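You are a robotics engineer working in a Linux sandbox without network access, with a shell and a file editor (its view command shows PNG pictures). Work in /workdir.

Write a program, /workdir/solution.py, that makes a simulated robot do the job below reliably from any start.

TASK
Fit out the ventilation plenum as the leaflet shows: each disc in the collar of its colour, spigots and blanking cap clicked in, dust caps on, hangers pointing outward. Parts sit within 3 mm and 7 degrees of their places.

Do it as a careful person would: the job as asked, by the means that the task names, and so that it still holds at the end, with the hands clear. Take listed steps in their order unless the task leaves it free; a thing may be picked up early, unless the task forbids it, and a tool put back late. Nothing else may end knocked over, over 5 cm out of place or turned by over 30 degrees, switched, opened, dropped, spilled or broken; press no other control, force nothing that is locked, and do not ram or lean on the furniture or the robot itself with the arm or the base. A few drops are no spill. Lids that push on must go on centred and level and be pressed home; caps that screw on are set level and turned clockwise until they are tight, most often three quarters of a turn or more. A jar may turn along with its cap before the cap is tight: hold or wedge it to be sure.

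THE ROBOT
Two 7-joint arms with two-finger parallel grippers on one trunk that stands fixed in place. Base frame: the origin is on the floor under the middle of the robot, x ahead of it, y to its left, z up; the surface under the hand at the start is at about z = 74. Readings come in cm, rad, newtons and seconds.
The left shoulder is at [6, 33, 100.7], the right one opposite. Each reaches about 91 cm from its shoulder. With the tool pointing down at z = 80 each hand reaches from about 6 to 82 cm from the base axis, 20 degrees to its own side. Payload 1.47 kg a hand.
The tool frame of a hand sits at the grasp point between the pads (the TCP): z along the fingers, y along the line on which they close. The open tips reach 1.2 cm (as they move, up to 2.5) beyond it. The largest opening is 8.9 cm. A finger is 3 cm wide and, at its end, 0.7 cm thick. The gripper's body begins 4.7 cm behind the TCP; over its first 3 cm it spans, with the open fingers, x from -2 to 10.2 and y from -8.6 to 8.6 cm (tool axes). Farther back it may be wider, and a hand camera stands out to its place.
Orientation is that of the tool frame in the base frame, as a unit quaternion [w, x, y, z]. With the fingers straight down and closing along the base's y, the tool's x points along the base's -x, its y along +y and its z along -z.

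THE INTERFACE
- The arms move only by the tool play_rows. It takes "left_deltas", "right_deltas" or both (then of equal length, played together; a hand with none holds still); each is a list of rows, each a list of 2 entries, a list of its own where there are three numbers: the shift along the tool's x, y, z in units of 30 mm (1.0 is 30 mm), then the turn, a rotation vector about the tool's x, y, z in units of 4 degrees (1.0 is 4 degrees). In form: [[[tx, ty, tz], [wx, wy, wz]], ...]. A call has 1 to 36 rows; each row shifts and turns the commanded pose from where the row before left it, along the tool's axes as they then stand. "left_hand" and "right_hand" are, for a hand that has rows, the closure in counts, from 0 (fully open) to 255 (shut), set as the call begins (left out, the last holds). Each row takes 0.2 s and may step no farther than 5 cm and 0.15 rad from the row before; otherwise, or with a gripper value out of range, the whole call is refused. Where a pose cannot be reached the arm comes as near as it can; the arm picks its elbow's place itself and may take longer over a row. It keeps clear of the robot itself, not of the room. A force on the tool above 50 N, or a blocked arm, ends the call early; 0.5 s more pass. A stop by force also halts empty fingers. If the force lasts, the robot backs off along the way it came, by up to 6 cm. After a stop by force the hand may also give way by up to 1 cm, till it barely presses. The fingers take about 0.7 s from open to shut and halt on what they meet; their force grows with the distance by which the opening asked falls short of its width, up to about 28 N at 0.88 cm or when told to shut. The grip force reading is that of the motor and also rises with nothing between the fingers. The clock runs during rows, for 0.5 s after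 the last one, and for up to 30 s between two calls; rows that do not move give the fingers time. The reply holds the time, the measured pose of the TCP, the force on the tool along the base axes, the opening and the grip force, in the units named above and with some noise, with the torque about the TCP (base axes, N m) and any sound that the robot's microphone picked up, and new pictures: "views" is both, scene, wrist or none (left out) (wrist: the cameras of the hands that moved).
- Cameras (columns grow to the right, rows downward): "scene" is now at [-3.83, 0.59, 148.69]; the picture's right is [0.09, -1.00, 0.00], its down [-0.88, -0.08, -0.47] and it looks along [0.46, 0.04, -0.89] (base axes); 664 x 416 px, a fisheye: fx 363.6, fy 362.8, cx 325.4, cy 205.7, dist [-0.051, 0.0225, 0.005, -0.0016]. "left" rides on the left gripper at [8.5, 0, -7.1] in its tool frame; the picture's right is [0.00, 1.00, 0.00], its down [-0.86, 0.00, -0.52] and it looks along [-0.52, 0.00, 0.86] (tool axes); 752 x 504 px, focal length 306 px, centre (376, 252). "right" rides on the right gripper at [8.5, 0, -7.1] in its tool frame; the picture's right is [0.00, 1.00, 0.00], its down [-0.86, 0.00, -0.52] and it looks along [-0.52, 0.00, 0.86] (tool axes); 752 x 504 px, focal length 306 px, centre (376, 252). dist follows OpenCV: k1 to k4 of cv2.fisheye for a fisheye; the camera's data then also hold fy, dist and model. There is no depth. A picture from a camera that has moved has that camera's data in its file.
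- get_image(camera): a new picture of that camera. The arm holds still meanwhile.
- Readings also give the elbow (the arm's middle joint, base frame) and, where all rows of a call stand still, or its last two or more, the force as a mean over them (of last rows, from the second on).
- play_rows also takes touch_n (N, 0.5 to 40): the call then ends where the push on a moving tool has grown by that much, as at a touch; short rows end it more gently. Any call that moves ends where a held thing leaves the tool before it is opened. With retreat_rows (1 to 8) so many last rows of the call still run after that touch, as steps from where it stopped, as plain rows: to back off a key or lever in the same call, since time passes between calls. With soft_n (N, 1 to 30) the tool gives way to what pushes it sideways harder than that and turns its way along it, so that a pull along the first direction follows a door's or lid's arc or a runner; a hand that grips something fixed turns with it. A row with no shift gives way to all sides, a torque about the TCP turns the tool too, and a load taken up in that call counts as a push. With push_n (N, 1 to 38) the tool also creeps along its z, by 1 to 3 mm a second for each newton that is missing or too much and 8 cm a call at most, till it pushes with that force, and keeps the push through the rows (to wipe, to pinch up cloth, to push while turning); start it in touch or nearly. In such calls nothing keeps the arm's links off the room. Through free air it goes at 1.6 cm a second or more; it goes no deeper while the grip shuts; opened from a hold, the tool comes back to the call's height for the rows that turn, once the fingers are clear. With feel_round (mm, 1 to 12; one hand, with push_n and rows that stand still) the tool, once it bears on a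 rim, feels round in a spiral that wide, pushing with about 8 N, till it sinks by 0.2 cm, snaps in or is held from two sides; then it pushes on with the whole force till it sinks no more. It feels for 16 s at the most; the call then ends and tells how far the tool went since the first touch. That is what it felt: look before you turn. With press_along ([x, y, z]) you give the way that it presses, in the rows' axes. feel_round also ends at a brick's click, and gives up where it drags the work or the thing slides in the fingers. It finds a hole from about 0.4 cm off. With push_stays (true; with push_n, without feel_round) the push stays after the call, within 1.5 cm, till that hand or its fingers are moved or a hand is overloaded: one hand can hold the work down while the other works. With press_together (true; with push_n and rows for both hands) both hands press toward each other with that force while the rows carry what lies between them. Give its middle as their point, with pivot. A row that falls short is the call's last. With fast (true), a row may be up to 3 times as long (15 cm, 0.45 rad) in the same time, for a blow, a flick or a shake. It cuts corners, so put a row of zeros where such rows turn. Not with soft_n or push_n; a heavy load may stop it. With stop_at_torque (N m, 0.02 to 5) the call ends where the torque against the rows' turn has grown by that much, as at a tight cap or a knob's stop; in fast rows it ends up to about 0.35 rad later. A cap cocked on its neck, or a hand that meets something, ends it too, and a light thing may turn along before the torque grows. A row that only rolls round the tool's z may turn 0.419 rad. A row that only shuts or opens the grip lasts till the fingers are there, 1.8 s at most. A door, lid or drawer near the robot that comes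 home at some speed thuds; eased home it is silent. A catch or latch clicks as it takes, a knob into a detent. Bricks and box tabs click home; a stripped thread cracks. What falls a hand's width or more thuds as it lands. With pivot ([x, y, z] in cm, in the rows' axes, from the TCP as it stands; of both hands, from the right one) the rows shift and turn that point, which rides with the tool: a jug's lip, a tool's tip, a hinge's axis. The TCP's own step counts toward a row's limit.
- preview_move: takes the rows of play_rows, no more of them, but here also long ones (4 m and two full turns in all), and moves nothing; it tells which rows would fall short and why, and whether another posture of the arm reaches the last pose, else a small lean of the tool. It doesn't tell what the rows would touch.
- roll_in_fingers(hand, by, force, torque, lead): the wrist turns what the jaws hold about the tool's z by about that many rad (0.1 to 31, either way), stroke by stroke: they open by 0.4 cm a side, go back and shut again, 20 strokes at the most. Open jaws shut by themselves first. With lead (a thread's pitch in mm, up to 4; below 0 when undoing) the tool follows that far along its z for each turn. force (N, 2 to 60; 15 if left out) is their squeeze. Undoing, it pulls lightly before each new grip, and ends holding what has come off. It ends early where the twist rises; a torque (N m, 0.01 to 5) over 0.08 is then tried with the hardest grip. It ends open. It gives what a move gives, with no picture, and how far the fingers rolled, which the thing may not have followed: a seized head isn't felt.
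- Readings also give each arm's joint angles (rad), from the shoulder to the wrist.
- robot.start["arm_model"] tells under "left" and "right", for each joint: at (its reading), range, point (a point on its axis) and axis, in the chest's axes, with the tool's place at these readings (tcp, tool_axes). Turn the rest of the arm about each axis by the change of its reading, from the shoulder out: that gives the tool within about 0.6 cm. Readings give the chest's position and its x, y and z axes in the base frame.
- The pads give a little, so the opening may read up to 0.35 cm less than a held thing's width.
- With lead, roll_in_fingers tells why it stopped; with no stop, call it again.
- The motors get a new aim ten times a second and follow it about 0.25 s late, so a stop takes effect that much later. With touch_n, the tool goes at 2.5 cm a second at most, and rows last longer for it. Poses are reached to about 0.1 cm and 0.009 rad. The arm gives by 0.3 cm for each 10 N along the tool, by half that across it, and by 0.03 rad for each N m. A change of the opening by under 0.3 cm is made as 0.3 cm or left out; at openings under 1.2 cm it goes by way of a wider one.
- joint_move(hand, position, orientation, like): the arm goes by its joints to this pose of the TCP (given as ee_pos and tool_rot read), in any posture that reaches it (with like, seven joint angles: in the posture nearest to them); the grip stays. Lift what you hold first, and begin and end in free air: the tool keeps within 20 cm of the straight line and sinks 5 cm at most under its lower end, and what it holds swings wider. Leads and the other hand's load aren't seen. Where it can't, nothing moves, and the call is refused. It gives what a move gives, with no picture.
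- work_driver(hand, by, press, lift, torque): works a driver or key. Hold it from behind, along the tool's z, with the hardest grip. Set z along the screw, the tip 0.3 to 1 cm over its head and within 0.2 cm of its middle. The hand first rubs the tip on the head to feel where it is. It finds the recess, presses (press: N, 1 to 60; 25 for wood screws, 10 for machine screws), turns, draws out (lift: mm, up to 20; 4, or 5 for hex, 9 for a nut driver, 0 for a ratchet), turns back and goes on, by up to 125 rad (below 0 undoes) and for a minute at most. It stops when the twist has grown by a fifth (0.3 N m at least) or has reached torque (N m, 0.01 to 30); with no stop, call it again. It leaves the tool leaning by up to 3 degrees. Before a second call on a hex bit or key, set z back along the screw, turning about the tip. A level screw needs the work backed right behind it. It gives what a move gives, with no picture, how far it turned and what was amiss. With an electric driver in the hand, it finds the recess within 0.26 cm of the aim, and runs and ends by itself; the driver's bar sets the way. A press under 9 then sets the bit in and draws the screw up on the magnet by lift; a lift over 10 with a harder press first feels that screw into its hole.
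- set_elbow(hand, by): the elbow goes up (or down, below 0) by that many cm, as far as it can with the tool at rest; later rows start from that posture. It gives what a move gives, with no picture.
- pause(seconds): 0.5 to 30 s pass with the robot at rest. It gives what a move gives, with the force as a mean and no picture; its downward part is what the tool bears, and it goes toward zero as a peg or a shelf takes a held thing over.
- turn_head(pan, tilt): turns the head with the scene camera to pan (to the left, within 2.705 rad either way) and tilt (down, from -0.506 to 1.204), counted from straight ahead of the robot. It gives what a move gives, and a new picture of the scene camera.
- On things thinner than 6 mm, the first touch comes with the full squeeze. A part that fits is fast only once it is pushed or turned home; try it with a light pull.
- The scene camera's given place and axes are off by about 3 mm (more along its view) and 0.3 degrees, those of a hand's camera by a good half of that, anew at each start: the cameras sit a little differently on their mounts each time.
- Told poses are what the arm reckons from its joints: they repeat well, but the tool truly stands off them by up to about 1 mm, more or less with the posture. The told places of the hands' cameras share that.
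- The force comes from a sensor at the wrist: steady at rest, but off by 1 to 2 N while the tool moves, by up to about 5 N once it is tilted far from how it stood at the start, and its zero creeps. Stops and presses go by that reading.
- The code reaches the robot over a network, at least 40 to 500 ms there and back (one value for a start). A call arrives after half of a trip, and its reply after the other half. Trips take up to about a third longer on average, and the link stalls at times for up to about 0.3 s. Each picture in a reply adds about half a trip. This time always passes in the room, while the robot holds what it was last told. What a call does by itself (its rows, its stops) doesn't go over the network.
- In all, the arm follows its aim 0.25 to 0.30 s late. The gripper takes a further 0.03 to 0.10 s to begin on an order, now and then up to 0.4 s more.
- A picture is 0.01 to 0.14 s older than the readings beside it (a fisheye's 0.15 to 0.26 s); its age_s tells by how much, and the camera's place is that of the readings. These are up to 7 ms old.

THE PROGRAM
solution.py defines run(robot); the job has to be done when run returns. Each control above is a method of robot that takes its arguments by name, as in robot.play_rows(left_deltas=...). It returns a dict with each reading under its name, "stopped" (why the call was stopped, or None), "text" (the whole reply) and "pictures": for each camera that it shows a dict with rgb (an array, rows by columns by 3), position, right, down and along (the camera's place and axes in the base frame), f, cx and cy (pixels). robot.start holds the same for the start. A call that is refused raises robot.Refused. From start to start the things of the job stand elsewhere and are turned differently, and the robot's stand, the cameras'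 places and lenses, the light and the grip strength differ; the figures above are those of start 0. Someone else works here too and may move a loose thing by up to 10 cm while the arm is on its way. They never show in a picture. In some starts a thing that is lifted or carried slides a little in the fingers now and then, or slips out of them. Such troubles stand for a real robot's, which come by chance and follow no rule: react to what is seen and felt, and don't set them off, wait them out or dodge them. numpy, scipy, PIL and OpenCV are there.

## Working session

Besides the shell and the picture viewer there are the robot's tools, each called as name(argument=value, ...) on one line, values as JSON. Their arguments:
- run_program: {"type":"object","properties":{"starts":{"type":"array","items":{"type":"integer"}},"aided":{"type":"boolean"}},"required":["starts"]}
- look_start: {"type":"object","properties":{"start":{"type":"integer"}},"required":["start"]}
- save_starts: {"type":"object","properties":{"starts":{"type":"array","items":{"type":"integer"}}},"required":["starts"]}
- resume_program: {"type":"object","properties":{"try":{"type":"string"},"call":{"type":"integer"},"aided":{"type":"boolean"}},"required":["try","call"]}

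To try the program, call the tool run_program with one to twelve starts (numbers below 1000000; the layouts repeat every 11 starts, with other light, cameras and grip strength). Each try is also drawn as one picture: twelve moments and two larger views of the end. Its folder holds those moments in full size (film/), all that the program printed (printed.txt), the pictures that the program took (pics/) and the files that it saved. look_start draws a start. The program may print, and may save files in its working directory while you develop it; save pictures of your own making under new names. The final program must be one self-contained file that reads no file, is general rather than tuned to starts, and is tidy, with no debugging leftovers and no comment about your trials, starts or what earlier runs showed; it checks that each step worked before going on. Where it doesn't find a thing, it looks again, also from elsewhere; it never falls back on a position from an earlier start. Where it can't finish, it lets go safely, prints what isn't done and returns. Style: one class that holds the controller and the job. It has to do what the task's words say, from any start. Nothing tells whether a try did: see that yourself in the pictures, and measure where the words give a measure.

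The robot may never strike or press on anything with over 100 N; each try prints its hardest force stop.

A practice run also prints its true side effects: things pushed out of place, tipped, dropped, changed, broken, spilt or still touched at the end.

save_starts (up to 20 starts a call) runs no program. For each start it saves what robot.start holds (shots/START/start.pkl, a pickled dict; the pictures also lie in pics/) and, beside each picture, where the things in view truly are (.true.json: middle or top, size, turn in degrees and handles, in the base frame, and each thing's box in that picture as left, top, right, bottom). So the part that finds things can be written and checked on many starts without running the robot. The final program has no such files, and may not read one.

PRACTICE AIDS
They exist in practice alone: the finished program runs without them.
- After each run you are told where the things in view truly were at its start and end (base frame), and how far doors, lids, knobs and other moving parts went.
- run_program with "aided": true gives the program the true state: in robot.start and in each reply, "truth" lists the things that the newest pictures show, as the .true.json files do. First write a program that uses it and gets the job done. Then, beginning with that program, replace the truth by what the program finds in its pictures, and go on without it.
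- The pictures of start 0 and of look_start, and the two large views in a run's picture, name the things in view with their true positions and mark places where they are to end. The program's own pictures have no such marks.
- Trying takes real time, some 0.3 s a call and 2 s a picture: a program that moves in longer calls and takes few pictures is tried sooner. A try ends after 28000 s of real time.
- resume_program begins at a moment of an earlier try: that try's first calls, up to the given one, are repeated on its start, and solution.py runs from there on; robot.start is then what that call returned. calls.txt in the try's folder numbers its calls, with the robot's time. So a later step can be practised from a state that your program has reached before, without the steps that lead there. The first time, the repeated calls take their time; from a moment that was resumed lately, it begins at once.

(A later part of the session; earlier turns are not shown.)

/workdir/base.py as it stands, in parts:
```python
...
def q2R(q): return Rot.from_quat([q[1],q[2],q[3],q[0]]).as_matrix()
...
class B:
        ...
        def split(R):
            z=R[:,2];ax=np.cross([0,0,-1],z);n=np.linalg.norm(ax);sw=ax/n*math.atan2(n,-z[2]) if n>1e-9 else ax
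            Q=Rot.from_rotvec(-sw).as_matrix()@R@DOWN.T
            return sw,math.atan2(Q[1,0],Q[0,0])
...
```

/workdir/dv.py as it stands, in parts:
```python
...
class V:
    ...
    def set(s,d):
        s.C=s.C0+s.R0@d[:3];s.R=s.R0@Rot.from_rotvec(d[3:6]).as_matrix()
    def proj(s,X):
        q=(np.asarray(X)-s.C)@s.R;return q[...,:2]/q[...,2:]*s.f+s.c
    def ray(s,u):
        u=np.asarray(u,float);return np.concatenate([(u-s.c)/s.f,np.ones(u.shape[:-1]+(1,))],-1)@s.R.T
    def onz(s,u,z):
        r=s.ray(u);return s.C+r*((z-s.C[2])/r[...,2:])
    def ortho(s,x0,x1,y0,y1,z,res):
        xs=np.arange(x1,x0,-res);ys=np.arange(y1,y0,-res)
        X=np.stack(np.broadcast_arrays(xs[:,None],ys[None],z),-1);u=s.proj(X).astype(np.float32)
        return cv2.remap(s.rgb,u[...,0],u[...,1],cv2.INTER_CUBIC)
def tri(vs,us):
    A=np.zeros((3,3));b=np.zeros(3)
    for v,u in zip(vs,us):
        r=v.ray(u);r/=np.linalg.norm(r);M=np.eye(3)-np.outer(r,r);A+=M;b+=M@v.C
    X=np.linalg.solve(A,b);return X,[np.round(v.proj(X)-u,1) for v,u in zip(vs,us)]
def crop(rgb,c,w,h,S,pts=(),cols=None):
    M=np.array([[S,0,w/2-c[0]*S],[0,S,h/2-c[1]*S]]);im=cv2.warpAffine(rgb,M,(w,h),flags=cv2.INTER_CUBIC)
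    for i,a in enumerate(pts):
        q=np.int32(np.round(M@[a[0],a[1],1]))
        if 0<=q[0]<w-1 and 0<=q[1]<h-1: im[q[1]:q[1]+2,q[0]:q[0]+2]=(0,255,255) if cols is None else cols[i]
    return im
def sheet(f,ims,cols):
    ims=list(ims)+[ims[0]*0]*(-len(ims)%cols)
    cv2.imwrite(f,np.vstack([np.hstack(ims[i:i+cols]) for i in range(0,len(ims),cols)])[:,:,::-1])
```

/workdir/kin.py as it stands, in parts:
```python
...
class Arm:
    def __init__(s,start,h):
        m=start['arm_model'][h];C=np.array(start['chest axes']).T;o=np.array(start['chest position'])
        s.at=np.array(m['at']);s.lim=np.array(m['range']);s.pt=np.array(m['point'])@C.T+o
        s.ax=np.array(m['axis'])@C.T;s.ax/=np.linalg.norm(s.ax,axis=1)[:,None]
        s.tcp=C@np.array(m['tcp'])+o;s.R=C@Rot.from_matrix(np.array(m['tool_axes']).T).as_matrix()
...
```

View /workdir/v/c.png

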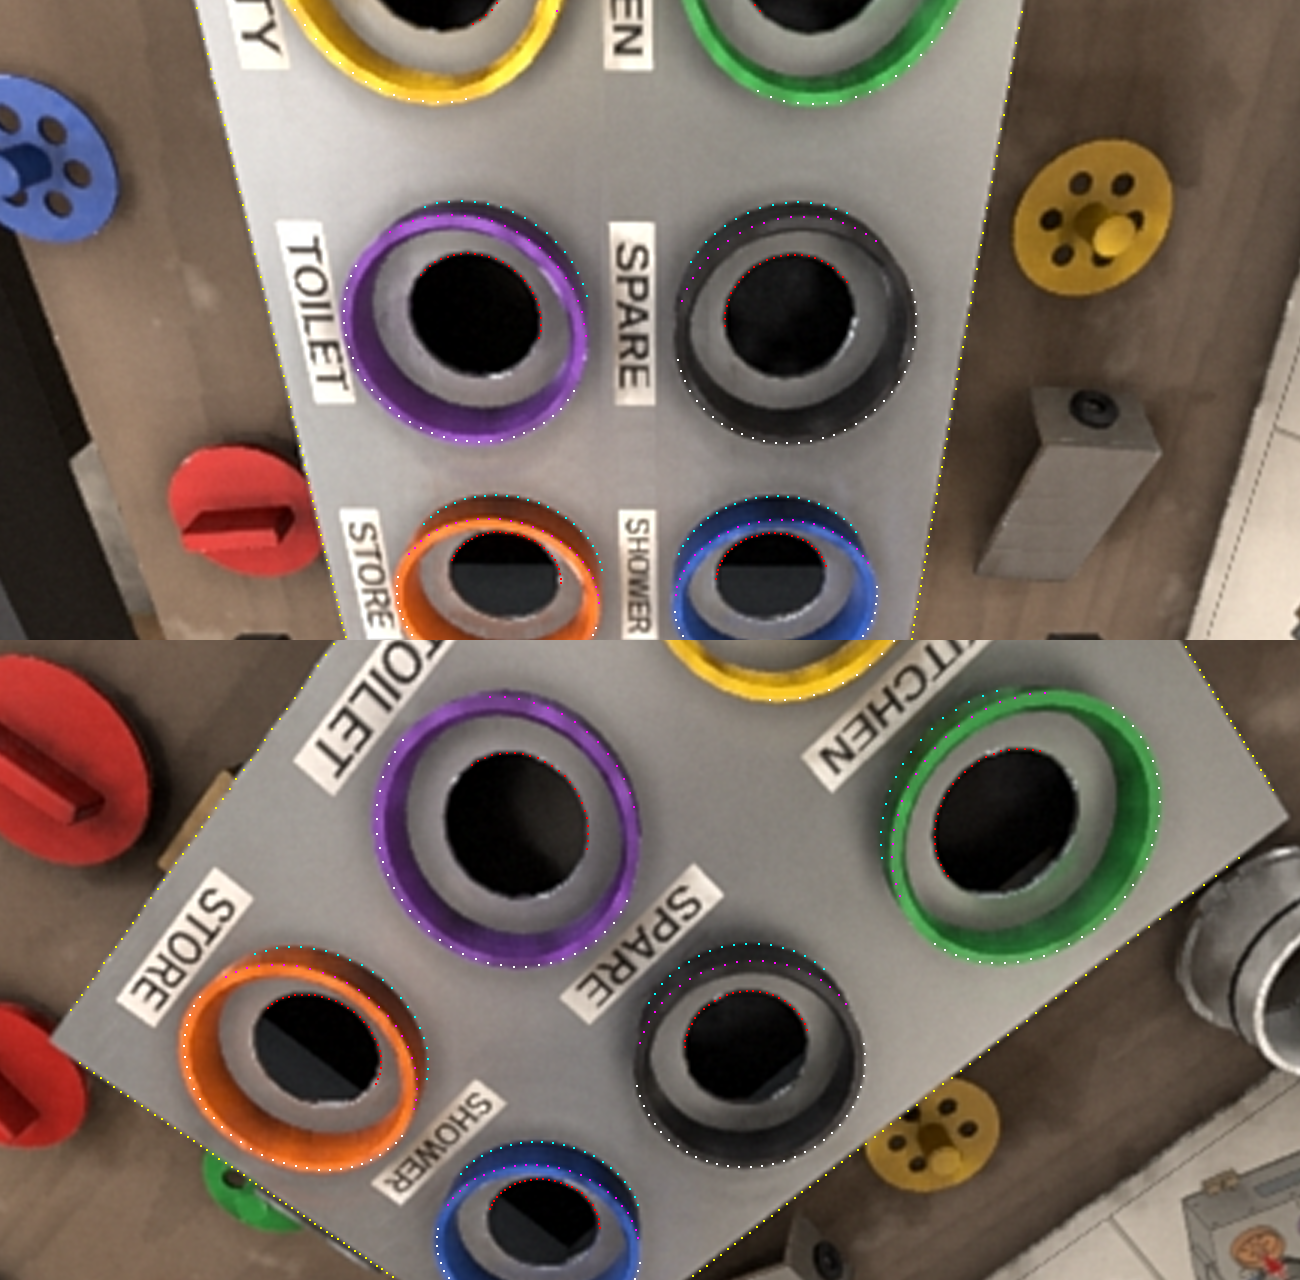

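```bash
cd /workdir && cat > t2.py <<'E'
from dv import *
import glob,sys
from scipy.optimize import least_squares
from scipy.ndimage import map_coordinates
def circ(c,r,z,n=60):
    a=np.arange(n)*2*np.pi/n
    return np.c_[c[0]+r*np.cos(a),c[1]+r*np.sin(a),np.full(n,z)],np.c_[-np.sin(a),np.cos(a),0*a]
def line(a,b,n=30):
    a=np.array(a,float);b=np.array(b,float);t=np.linspace(.05,.95,n)[:,None]
    return a+t*(b-a),np.tile((b-a)/np.linalg.norm(b-a),(n,1))
names='x y yaw top ch px py off ro ri rh L W fl ri2'.split()
p0=np.array([42.56,14.16,-.006,81.5,1.3,8.3,8.48,0.36,3.0,2.6,1.72,13.44,9.18,0,2.6]);N=len(p0)
def model(p,eye):
    x,y,yaw,top,ch,px,py,off,ro,ri,rh,L,W,fl,ri2=p
    E=[]
    for i in(-.5,.5):
        for j in(-1,0,1):
            c=(off+i*px,j*py)
            for k,(r,z) in enumerate([(ro,top+ch),(ro,top),(ri,top+ch),(rh,top+fl),(ri2,top+fl)]): E.append(circ(c,r,z)+(k,c))
    for a,b in(((W,-L),(W,L)),((-W,-L),(-W,L)),((W,L),(-W,L)),((W,-L),(-W,-L))): E.append(line(a+(top,),b+(top,),80)+(5,None))
    R=Rot.from_euler('z',yaw).as_matrix();o=np.array([x,y,0])
    P=np.vstack([e[0] for e in E]);T=np.vstack([e[1] for e in E]);K=np.concatenate([[e[2]]*len(e[0]) for e in E])
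    ok=None
    if eye is not None:
        e_=(eye-o)@R;ok=[]
        for e in E:
            if e[2]==5: ok.append(np.ones(len(e[0]),bool));continue
            n=e[0][:,:2]-e[3];n/=np.linalg.norm(n,axis=1)[:,None];d=e_-e[0];f=(n*d[:,:2]).sum(1)/d[:,2]
            if e[2]==0: ok.append((f<-.08)|(f>.3))
            if e[2]==1: ok.append(f>.3)
            if e[2]==2: ok.append(f>.15)
            if e[2]==4: ok.append(f<-.15)
            if e[2]==3:
                q=e[0][:,:2]+d[:,:2]/d[:,2:]*ch;ok.append((np.linalg.norm(q-e[3],axis=1)<ri-.3)&(f>0))
        ok=np.concatenate(ok)
    return P@R.T+o,T@R.T,K,ok
vs=[V(f) for f in sorted(glob.glob('runs/004_start0/L_*.pkl')+glob.glob('runs/004_start0/sleeveL*.pkl'))]
x=np.r_[p0,.19,.055,-.49,0,-.0036,.0063,0,0,0,0]
FREE=float(sys.argv[1])
def pr(v,P,x):
    v.set(x[N:N+6]);q=(P-v.C)@v.R;q=q[:,:2]/q[:,2:];return q*(1+x[N+7]*(q*q).sum(1)[:,None])*v.f*(1+x[N+6])+v.c+x[N+8:N+10]
for it,rng in enumerate([2,2,1.5,1.5,1.5,1.5]):
    obs=[]
    for v in vs:
        v.set(x[N:N+6])
        P,T,K,ok=model(x[:N],v.C);u=pr(v,P,x);t=pr(v,P+.01*T,x)-u;t/=np.linalg.norm(t,axis=1)[:,None];n=t[:,::-1]*[1,-1]
        ok&=(u[:,0]>8)&(u[:,0]<744)&(u[:,1]>8)&(u[:,1]<290)
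        s=np.arange(-rng-.5,rng+.6,.125);im=cv2.GaussianBlur(v.rgb.astype(np.float32),(0,0),.6)
        q=u[:,None]+n[:,None]*s[:,None];p_=np.stack([map_coordinates(im[...,c],[q[...,1],q[...,0]],order=1) for c in range(3)],-1)
        g=np.linalg.norm(p_[:,8:]-p_[:,:-8],axis=-1);k=g.argmax(1);ok&=(g.max(1)>12)&(k>0)&(k<g.shape[1]-1)
        obs.append((ok,u+n*s[4:-4][k][:,None],n))
    def res(x):
        P=model(x[:N],None)[0];r=[]
        for v,(ok,w,n) in zip(vs,obs): r.append(((pr(v,P,x)-w)*n).sum(1)[ok])
        return np.r_[np.concatenate(r),x[N:N+3]/.15,x[N+3:N+6]/.003,x[N+6:]*FREE]
    o=least_squares(res,x,loss='soft_l1',f_scale=.3);x=o.x
print(len(o.fun),np.median(abs(o.fun)).round(3),{k:round(a,3) for k,a in zip(names,x.tolist())},x[N:].round(4))
print([round(float(np.median(abs(r))),2) for r in np.split(o.fun[:-10],np.cumsum([ob[0].sum() for ob in obs])[:-1])])
if FREE>100: np.save('cal0L.npy',x[N:N+6])
E
python t2.py 0.01; python t2.py 10000
```

```text
6709 0.252 {'x': 42.564, 'y': 14.163, 'yaw': -0.006, 'top': 81.494, 'ch': 1.38, 'px': 8.284, 'py': 8.482, 'off': 0.345, 'ro': 3.038, 'ri': 2.676, 'rh': 1.722, 'L': 13.431, 'W': 9.173, 'fl': -0.005, 'ri2': 2.617} [ 0.1981  0.0587 -0.6261  0.0014 -0.0026  0.0063  0.0053  0.0038  0.464
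 -0.496 ]
[0.25, 0.25, 0.25, 0.25, 0.25, 0.25, 0.25, 0.25, 0.75, 0.25, 0.5, 0.63]
6700 0.252 {'x': 42.564, 'y': 14.163, 'yaw': -0.007, 'top': 81.508, 'ch': 1.379, 'px': 8.279, 'py': 8.477, 'off': 0.345, 'ro': 3.038, 'ri': 2.675, 'rh': 1.722, 'L': 13.432, 'W': 9.172, 'fl': -0.002, 'ri2': 2.616} [ 0.1735  0.0834 -0.489   0.0007 -0.0032  0.0069  0.     -0.      0.
 -0.    ]
[0.25, 0.25, 0.25, 0.25, 0.25, 0.25, 0.25, 0.25, 0.75, 0.25, 0.5, 0.75]
```

```bash
cd /workdir && cat > t3.py <<'E'
from dv import *
import json,glob
ims=[]
for k in range(11):
    vs=[V(f) for f in sorted(glob.glob(f'runs/005_start{k}/s_*.pkl'))]
    xs=np.arange(100,10,-.25);ys=np.arange(80,-80,-.25)
    X=np.stack(np.broadcast_arrays(xs[:,None],ys[None],74.),-1)
    best=np.full(X.shape[:2],1e9);o=np.zeros(X.shape,np.uint8)
    for v in vs:
        u=v.proj(X);ok=(u[...,0]>0)&(u[...,0]<751)&(u[...,1]>0)&(u[...,1]<503)&~((u[...,1]>290)&(abs(u[...,0]-376)<260))
        d=np.linalg.norm(X-v.C,axis=-1);ok&=d<best
        im=v.ortho(10,100,-80,80,74.,.25);o[ok]=im[ok];best[ok]=d[ok]
    for y in range(-60,80,20): o[-8:,int((80-y)*4)]=255
    for x in range(20,100,20): o[int((100-x)*4),:8]=255
    cv2.putText(o,str(k),(10,20),0,.7,(255,255,0),2)
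    ims.append(o)
    T={t['name']:t for v in vs for t in v.D['truth']}
    print(k,[(n,t['centre'],t['size'],t['yaw'],t['tilt']) for n,t in T.items() if not any(w in n for w in('disc','cap','spigot','hanger'))],{t['foot_top_z'][0] for n,t in T.items() if 'disc' in n},vs[0].D['st']['chest position'])
sheet('v/a.png',ims,3)
E
python t3.py
```

```text
0 [] {74.0} [0.0, -0.01, 100.71]
1 [] {74.0} [-0.01, 0.01, 100.69]
2 [] {74.0} [0.01, 0.01, 100.69]
3 [] {74.0} [-0.02, 0.02, 100.71]
4 [] {74.0} [-0.01, 0.02, 100.71]
5 [] {74.0} [0.01, -0.01, 100.69]
6 [] {74.0} [0.01, -0.0, 100.71]
7 [] {74.0} [0.0, -0.01, 100.7]
8 [] {74.0} [-0.02, 0.0, 100.68]
9 [] {74.0} [-0.01, 0.01, 100.7]
10 [] {74.0} [0.01, -0.02, 100.69]
```

View /workdir/v/a.png

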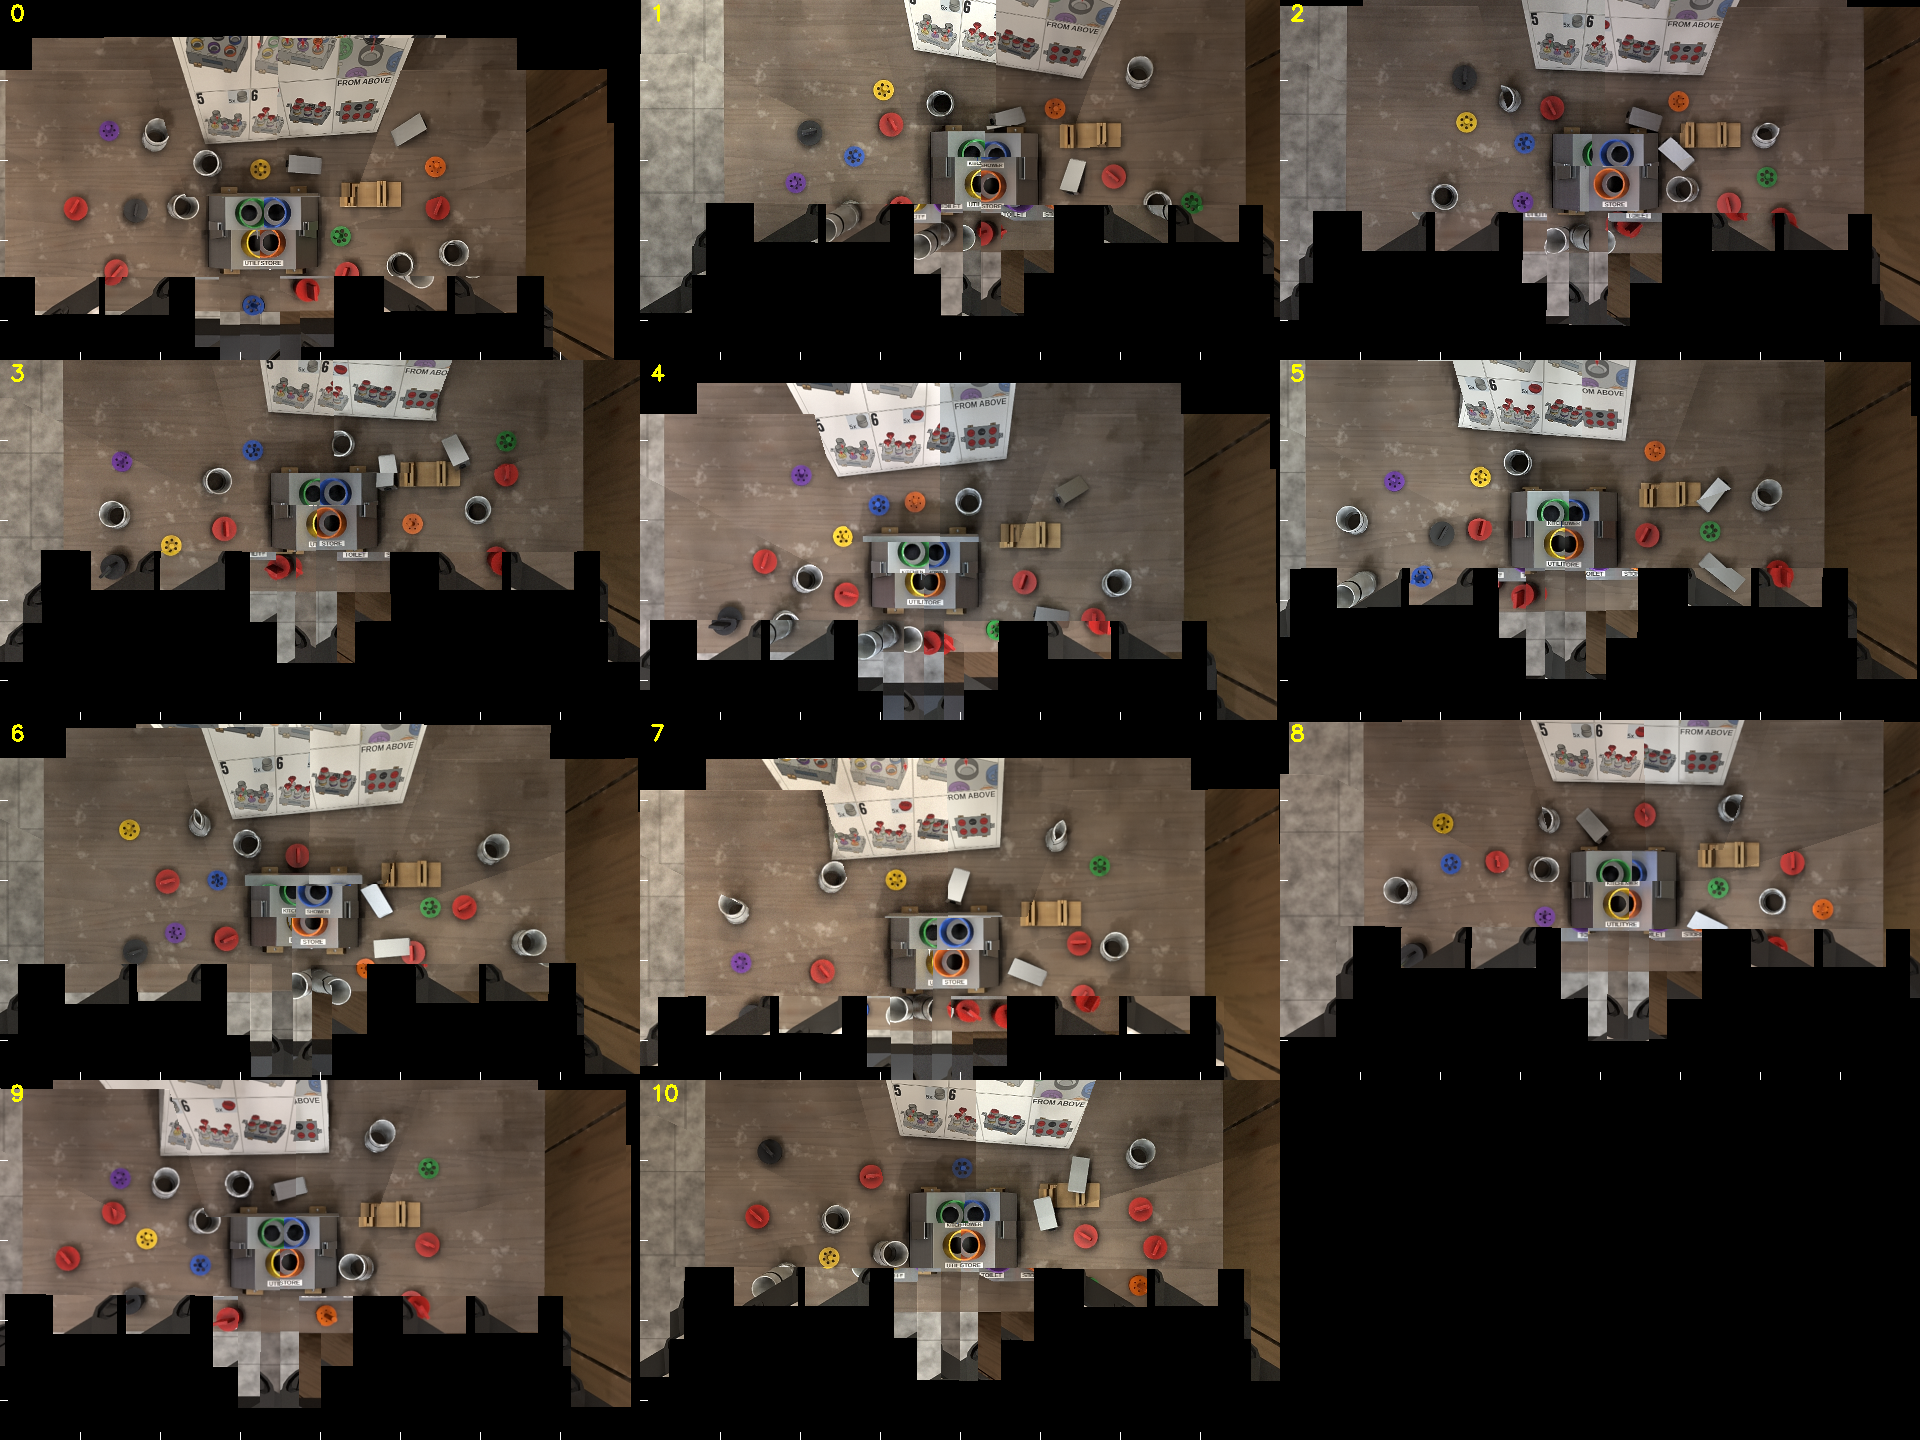

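```bash
cd /workdir && cat > t4.py <<'E'
from dv import *
cal=np.load('cal0L.npy')
Rp=Rot.from_euler('z',-.0065).as_matrix();o=np.array([42.564,14.163,74])
W=lambda p:np.array(p,float)@Rp.T+o
ims=[]
for n,c in(('sleeveL_top',(0,14,5)),('sleeveL_side',(0,14,4)),('L_v90',(0,14,5)),('L_v270',(0,14,5)),('L_t90',(0,14,5)),('L_t270',(0,14,5))):
    v=V(f'runs/004_start0/{n}.pkl',cal);u=v.proj(W(c));print(n,u.round(1),((v.C-o)@Rp).round(1))
    ims.append(crop(v.rgb,np.round(u),600,600,4))
sheet('v/a.png',ims,3)
E
python t4.py
```

```text
sleeveL_top [352.8 239.4] [ 1.5 14.1 23.5]
sleeveL_side [350.5 209.8] [ 1.5 25.7 19.3]
L_v90 [387.3 310.2] [ 1.3 -8.8 30.5]
L_v270 [352.1 -34.2] [ 1.5  8.6 30.5]
L_t90 [391.9 401.3] [ 1.3 -0.1 33.5]
L_t270 [358.   99.8] [ 1.7 -0.2 33.6]
```

View /workdir/v/a.png

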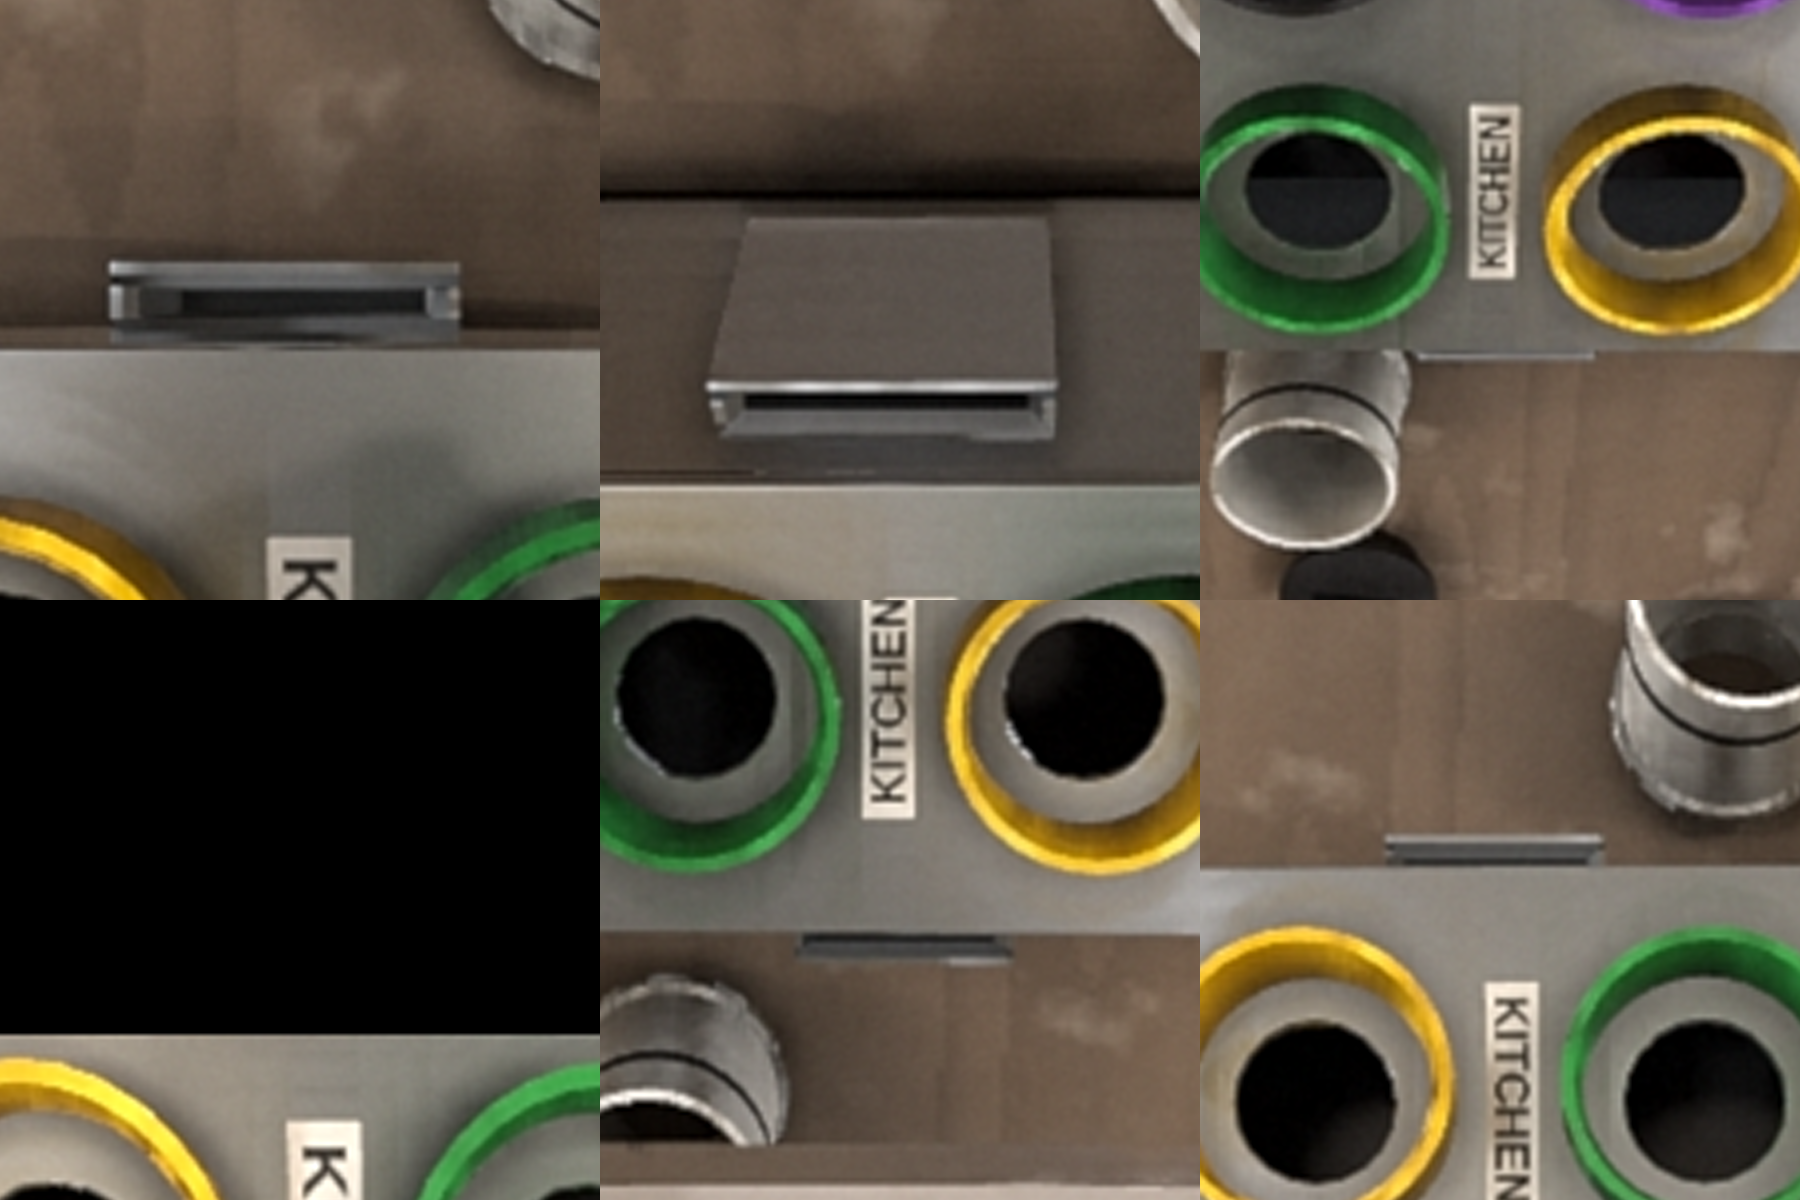

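```bash
cd /workdir && cat > t4.py <<'E'
from dv import *
cal=np.load('cal0L.npy')
Rp=Rot.from_euler('z',-.0065).as_matrix();o=np.array([42.564,14.163,74])
W=lambda p:np.array(p,float)@Rp.T+o
Lc=lambda X:((X-o)@Rp).round(2)
a,b,c=[V(f'runs/004_start0/{n}.pkl',cal) for n in('sleeveL_top','sleeveL_side','L_t270')]
U=lambda cen,p:np.array(cen)+(np.array(p)-300)/4
ca,cb,cc=(353,239),(350,210),(358,100)
for pa,pb,pc in(((110,262),(107,381),(186,236)),((460,262),(457,381),(402,236))):
    X,r=tri([a,b,c],[U(ca,pa),U(cb,pb),U(cc,pc)]);print(Lc(X),r)
z=X[2]
for p in((110,262),(110,275),(182,290),(425,318),(300,343),(300,349),(140,300),(125,300)): print(p,Lc(a.onz(U(ca,p),z)),Lc(a.onz(U(ca,p),z-.6)),Lc(a.onz(U(ca,p),81.5)))
def ony(v,u,y):
    r=v.ray(u)@Rp;C=(v.C-o)@Rp;return (C+r*(y-C[1])/r[1]).round(2)
for p in((148,219),(449,219)):print(ony(b,U(cb,p),Lc(X)[1]))
for p in((120,436),(300,487),(300,199)):print(ony(b,U(cb,p),13.43))
# rack
ims=[]
for n in('003_start0/pl_right','003_start0/h1a','005_start0/s_r0','005_start0/s_r1','005_start0/s_r2','005_start0/hang_pre'):
    v=V(f'runs/{n}.pkl');u=v.proj(W((9,-27,2)));print(n,u.round(1),Lc(v.C))
    ims.append(crop(v.rgb,np.round(u),600,400,4))
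sheet('v/a.png',ims,3)
E
python t4.py
```

```text
[-2.46 14.59  6.62] [array([ 0.3, -0.7]), array([0.7, 0.3]), array([-0.6,  0.2])]
[ 2.34 14.57  6.61] [array([-0.2, -0.3]), array([0.4, 0.1]), array([-0.2,  0.1])]
(110, 262) [-2.48 14.55  6.61] [-2.62 14.57  6.01] [-2.27 14.53  7.5 ]
(110, 275) [-2.48 14.37  6.61] [-2.62 14.38  6.01] [-2.27 14.36  7.5 ]
(182, 290) [-1.49 14.17  6.61] [-1.59 14.17  6.01] [-1.33 14.17  7.5 ]
(425, 318) [ 1.87 13.79  6.61] [ 1.88 13.78  6.01] [ 1.85 13.81  7.5 ]
(300, 343) [ 0.14 13.44  6.61] [ 0.09 13.41  6.01] [ 0.21 13.48  7.5 ]
(300, 349) [ 0.14 13.36  6.61] [ 0.09 13.33  6.01] [ 0.21 13.4   7.5 ]
(140, 300) [-2.07 14.03  6.61] [-2.19 14.03  6.01] [-1.88 14.04  7.5 ]
(125, 300) [-2.28 14.03  6.61] [-2.41 14.03  6.01] [-2.08 14.04  7.5 ]
[-2.51 14.57  2.64]
[ 2.32 14.57  2.66]
[-2.53 13.43  6.48]
[ 0.13 13.43  7.51]
[-0.27 13.43  0.32]
003_start0/pl_right [226.5  73.2] [  0.58 -29.68  21.07]
003_start0/h1a [ 723.5 -204.1] [ 15.43 -36.39  15.51]
005_start0/s_r0 [321.2 225.8] [  5.7  -34.1   42.01]
005_start0/s_r1 [490.4 287.6] [ 13.5  -12.18  42.04]
005_start0/s_r2 [287.  129.7] [ -6.28 -38.14  40.16]
005_start0/hang_pre [491.7 375.8] [ 27.81 -43.84  19.16]
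```

View /workdir/v/a.png

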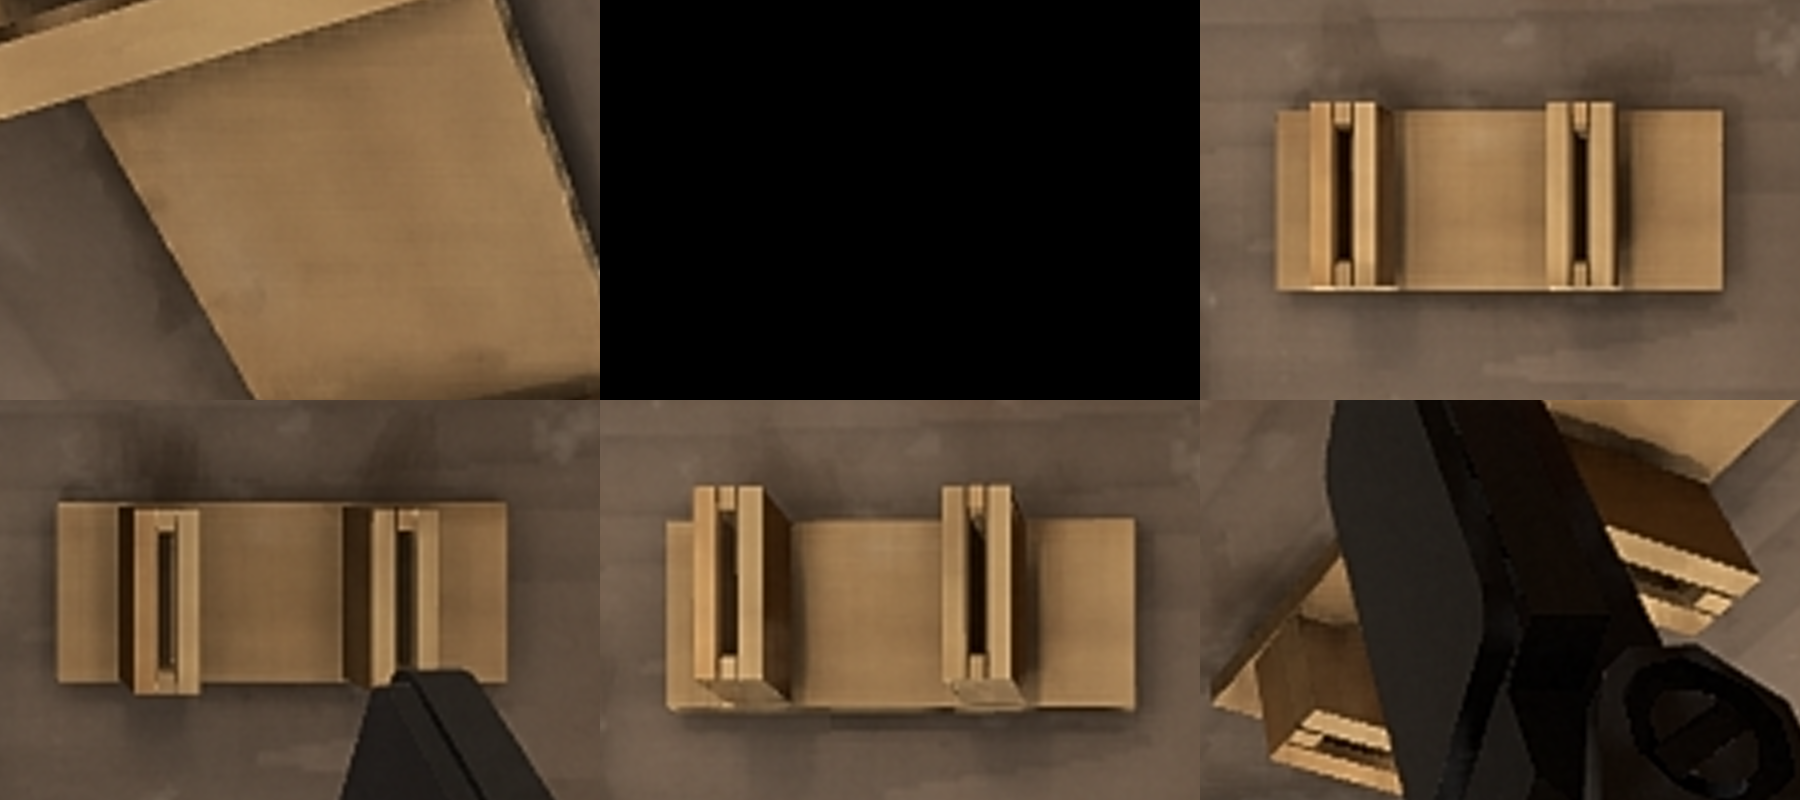

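```bash
cd /workdir && cat > t4.py <<'E'
from dv import *
cal=np.load('cal0L.npy')
Rp=Rot.from_euler('z',-.0065).as_matrix();o=np.array([42.564,14.163,74])
W=lambda p:np.array(p,float)@Rp.T+o
Lc=lambda X:((X-o)@Rp).round(2)
vs=[V(f'runs/005_start0/s_r{n}.pkl') for n in range(3)]
U=lambda cen,p:np.array(cen)+(np.array(p)-(300,200))/4
cs=(321,226),(490,288),(287,130)
for ps in(((77,111),(58,103),(68,121)),((523,111),(507,103),(535,118)),((523,290),(507,281),(535,308)),((111,102),(136,110),(95,86)),((176,102),(199,110),(163,86)),((347,102),(373,110),(343,86)),((414,102),(438,110),(410,86)),((111,286),(136,293),(95,280))):
    X,r=tri(vs,[U(c,p) for c,p in zip(cs,ps)]);print(Lc(X))
ims=[]
for n,c in(('004_start0/L_v180',(10,-8,1)),('005_start0/s_l1',(10,-8,1)),('005_start0/s_r1',(10,-8,1)),('005_start0/s_l1',(10,8,1)),('005_start0/s_r1',(10,8,1)),('005_start0/s_l2',(-10,8,1))):
    v=V(f'runs/{n}.pkl');u=v.proj(W(c));print(n,u.round(0),Lc(v.C))
    ims.append(crop(v.rgb,np.round(u),600,400,6))
for n in('leaf_all',):
    v=V(f'runs/003_start0/{n}.pkl');ims.append(cv2.resize(v.rgb,(600,400)))
for n in('g_open_a','g_open_b'):
    v=V(f'runs/004_start0/{n}.pkl');ims.append(cv2.resize(v.rgb,(600,400)))
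sheet('v/a.png',ims,3)
import json
for k in range(11):
    for f in sorted(__import__('glob').glob(f'shots/{k}/pics/*.true.json')):
        for t in json.load(open(f))['things']:
            if not any(w in t['name'] for w in('disc','cap','spigot','hanger')): print(k,t)
E
python t4.py
```

```text
[ 11.98 -19.21   0.78]
[ 12.11 -34.24   0.91]
[  6.09 -34.29   0.82]
[ 11.88 -21.23   3.34]
[ 11.9  -23.25   3.28]
[ 11.94 -28.69   3.35]
[ 11.95 -30.75   3.34]
[  6.06 -21.27   3.3 ]
004_start0/L_v180 [473.  67.] [ 9.92 -0.04 30.07]
005_start0/s_l1 [480. 281.] [13.54  5.98 42.02]
005_start0/s_r1 [346. 278.] [ 13.5  -12.18  42.04]
005_start0/s_l1 [361. 279.] [13.54  5.98 42.02]
005_start0/s_r1 [227. 277.] [ 13.5  -12.18  42.04]
005_start0/s_l2 [626. 278.] [-6.71 39.96 40.03]
```

View /workdir/v/a.png

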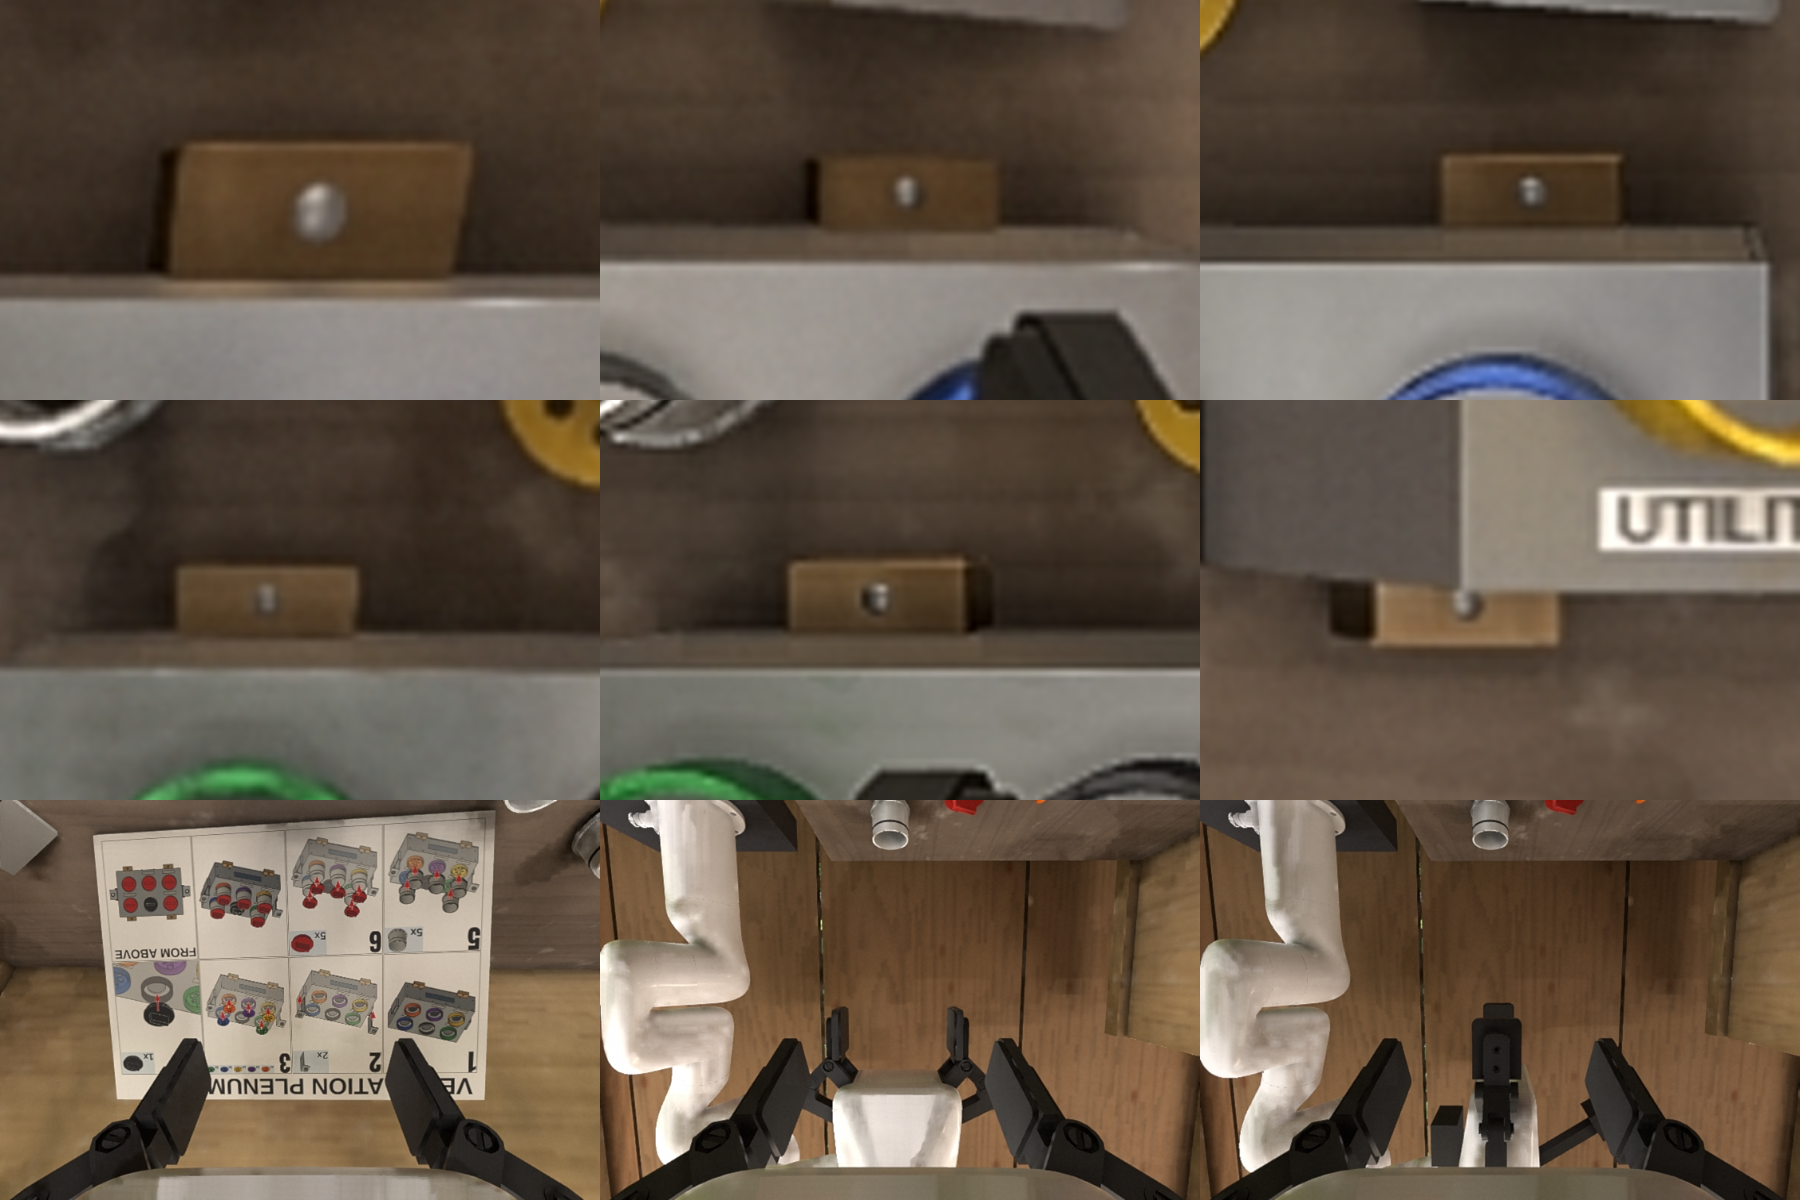

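```bash
cd /workdir && cat > t4.py <<'E'
from dv import *
from base import q2R
cal=np.load('cal0L.npy')
Rp=Rot.from_euler('z',-.0065).as_matrix();o=np.array([42.564,14.163,74])
Lc=lambda X:((X-o)@Rp).round(2)
U=lambda cen,p:np.array(cen)+(np.array(p)-(300,200))/6
a=V('runs/005_start0/s_l1.pkl',cal);b=V('runs/005_start0/s_r1.pkl')
for p,q in(((221,158),(243,156)),((398,158),(421,156))): print(Lc(tri([a,b],[U((480,281),p),U((346,278),q)])[0]))
for p,q in(((177,166),(190,161)),((358,166),(366,161))): print(Lc(tri([a,b],[U((361,279),p),U((227,277),q)])[0]))
ims=[]
for n,pl in(('g_open_a',0),('g_open_b',1)):
    v=V(f'runs/004_start0/{n}.pkl',cal);st=v.D['st'];p=np.array(st['right_ee_pos']);R=q2R(st['right_tool_rot']);print(((v.C-p)@R).round(1))
    s=np.arange(-11,11,.025);t=np.arange(4,-18,-.025)
    S,T=np.meshgrid(s,t)
    X=np.stack([0*S,S,T] if pl==0 else [S,0*S,T],-1)@R.T+p
    u=v.proj(X).astype(np.float32);im=cv2.remap((255*(v.rgb/255.)**.5).astype(np.uint8),u[...,0],u[...,1],cv2.INTER_CUBIC)
    im[::40,::4]=(0,255,255);im[::4,::40]=(0,255,255);im[160]=(255,0,0);im[:,440]=(255,0,0)
    ims.append(im)
sheet('v/a.png',ims,2)
E
python t4.py
```

```text
[10.83 -6.62  0.24]
[ 10.86 -10.68   0.26]
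[10.75 10.8   0.42]
[10.8   6.64  0.75]
[20.4  0.3  3.7]
[  0.3 -20.5   3.8]
```

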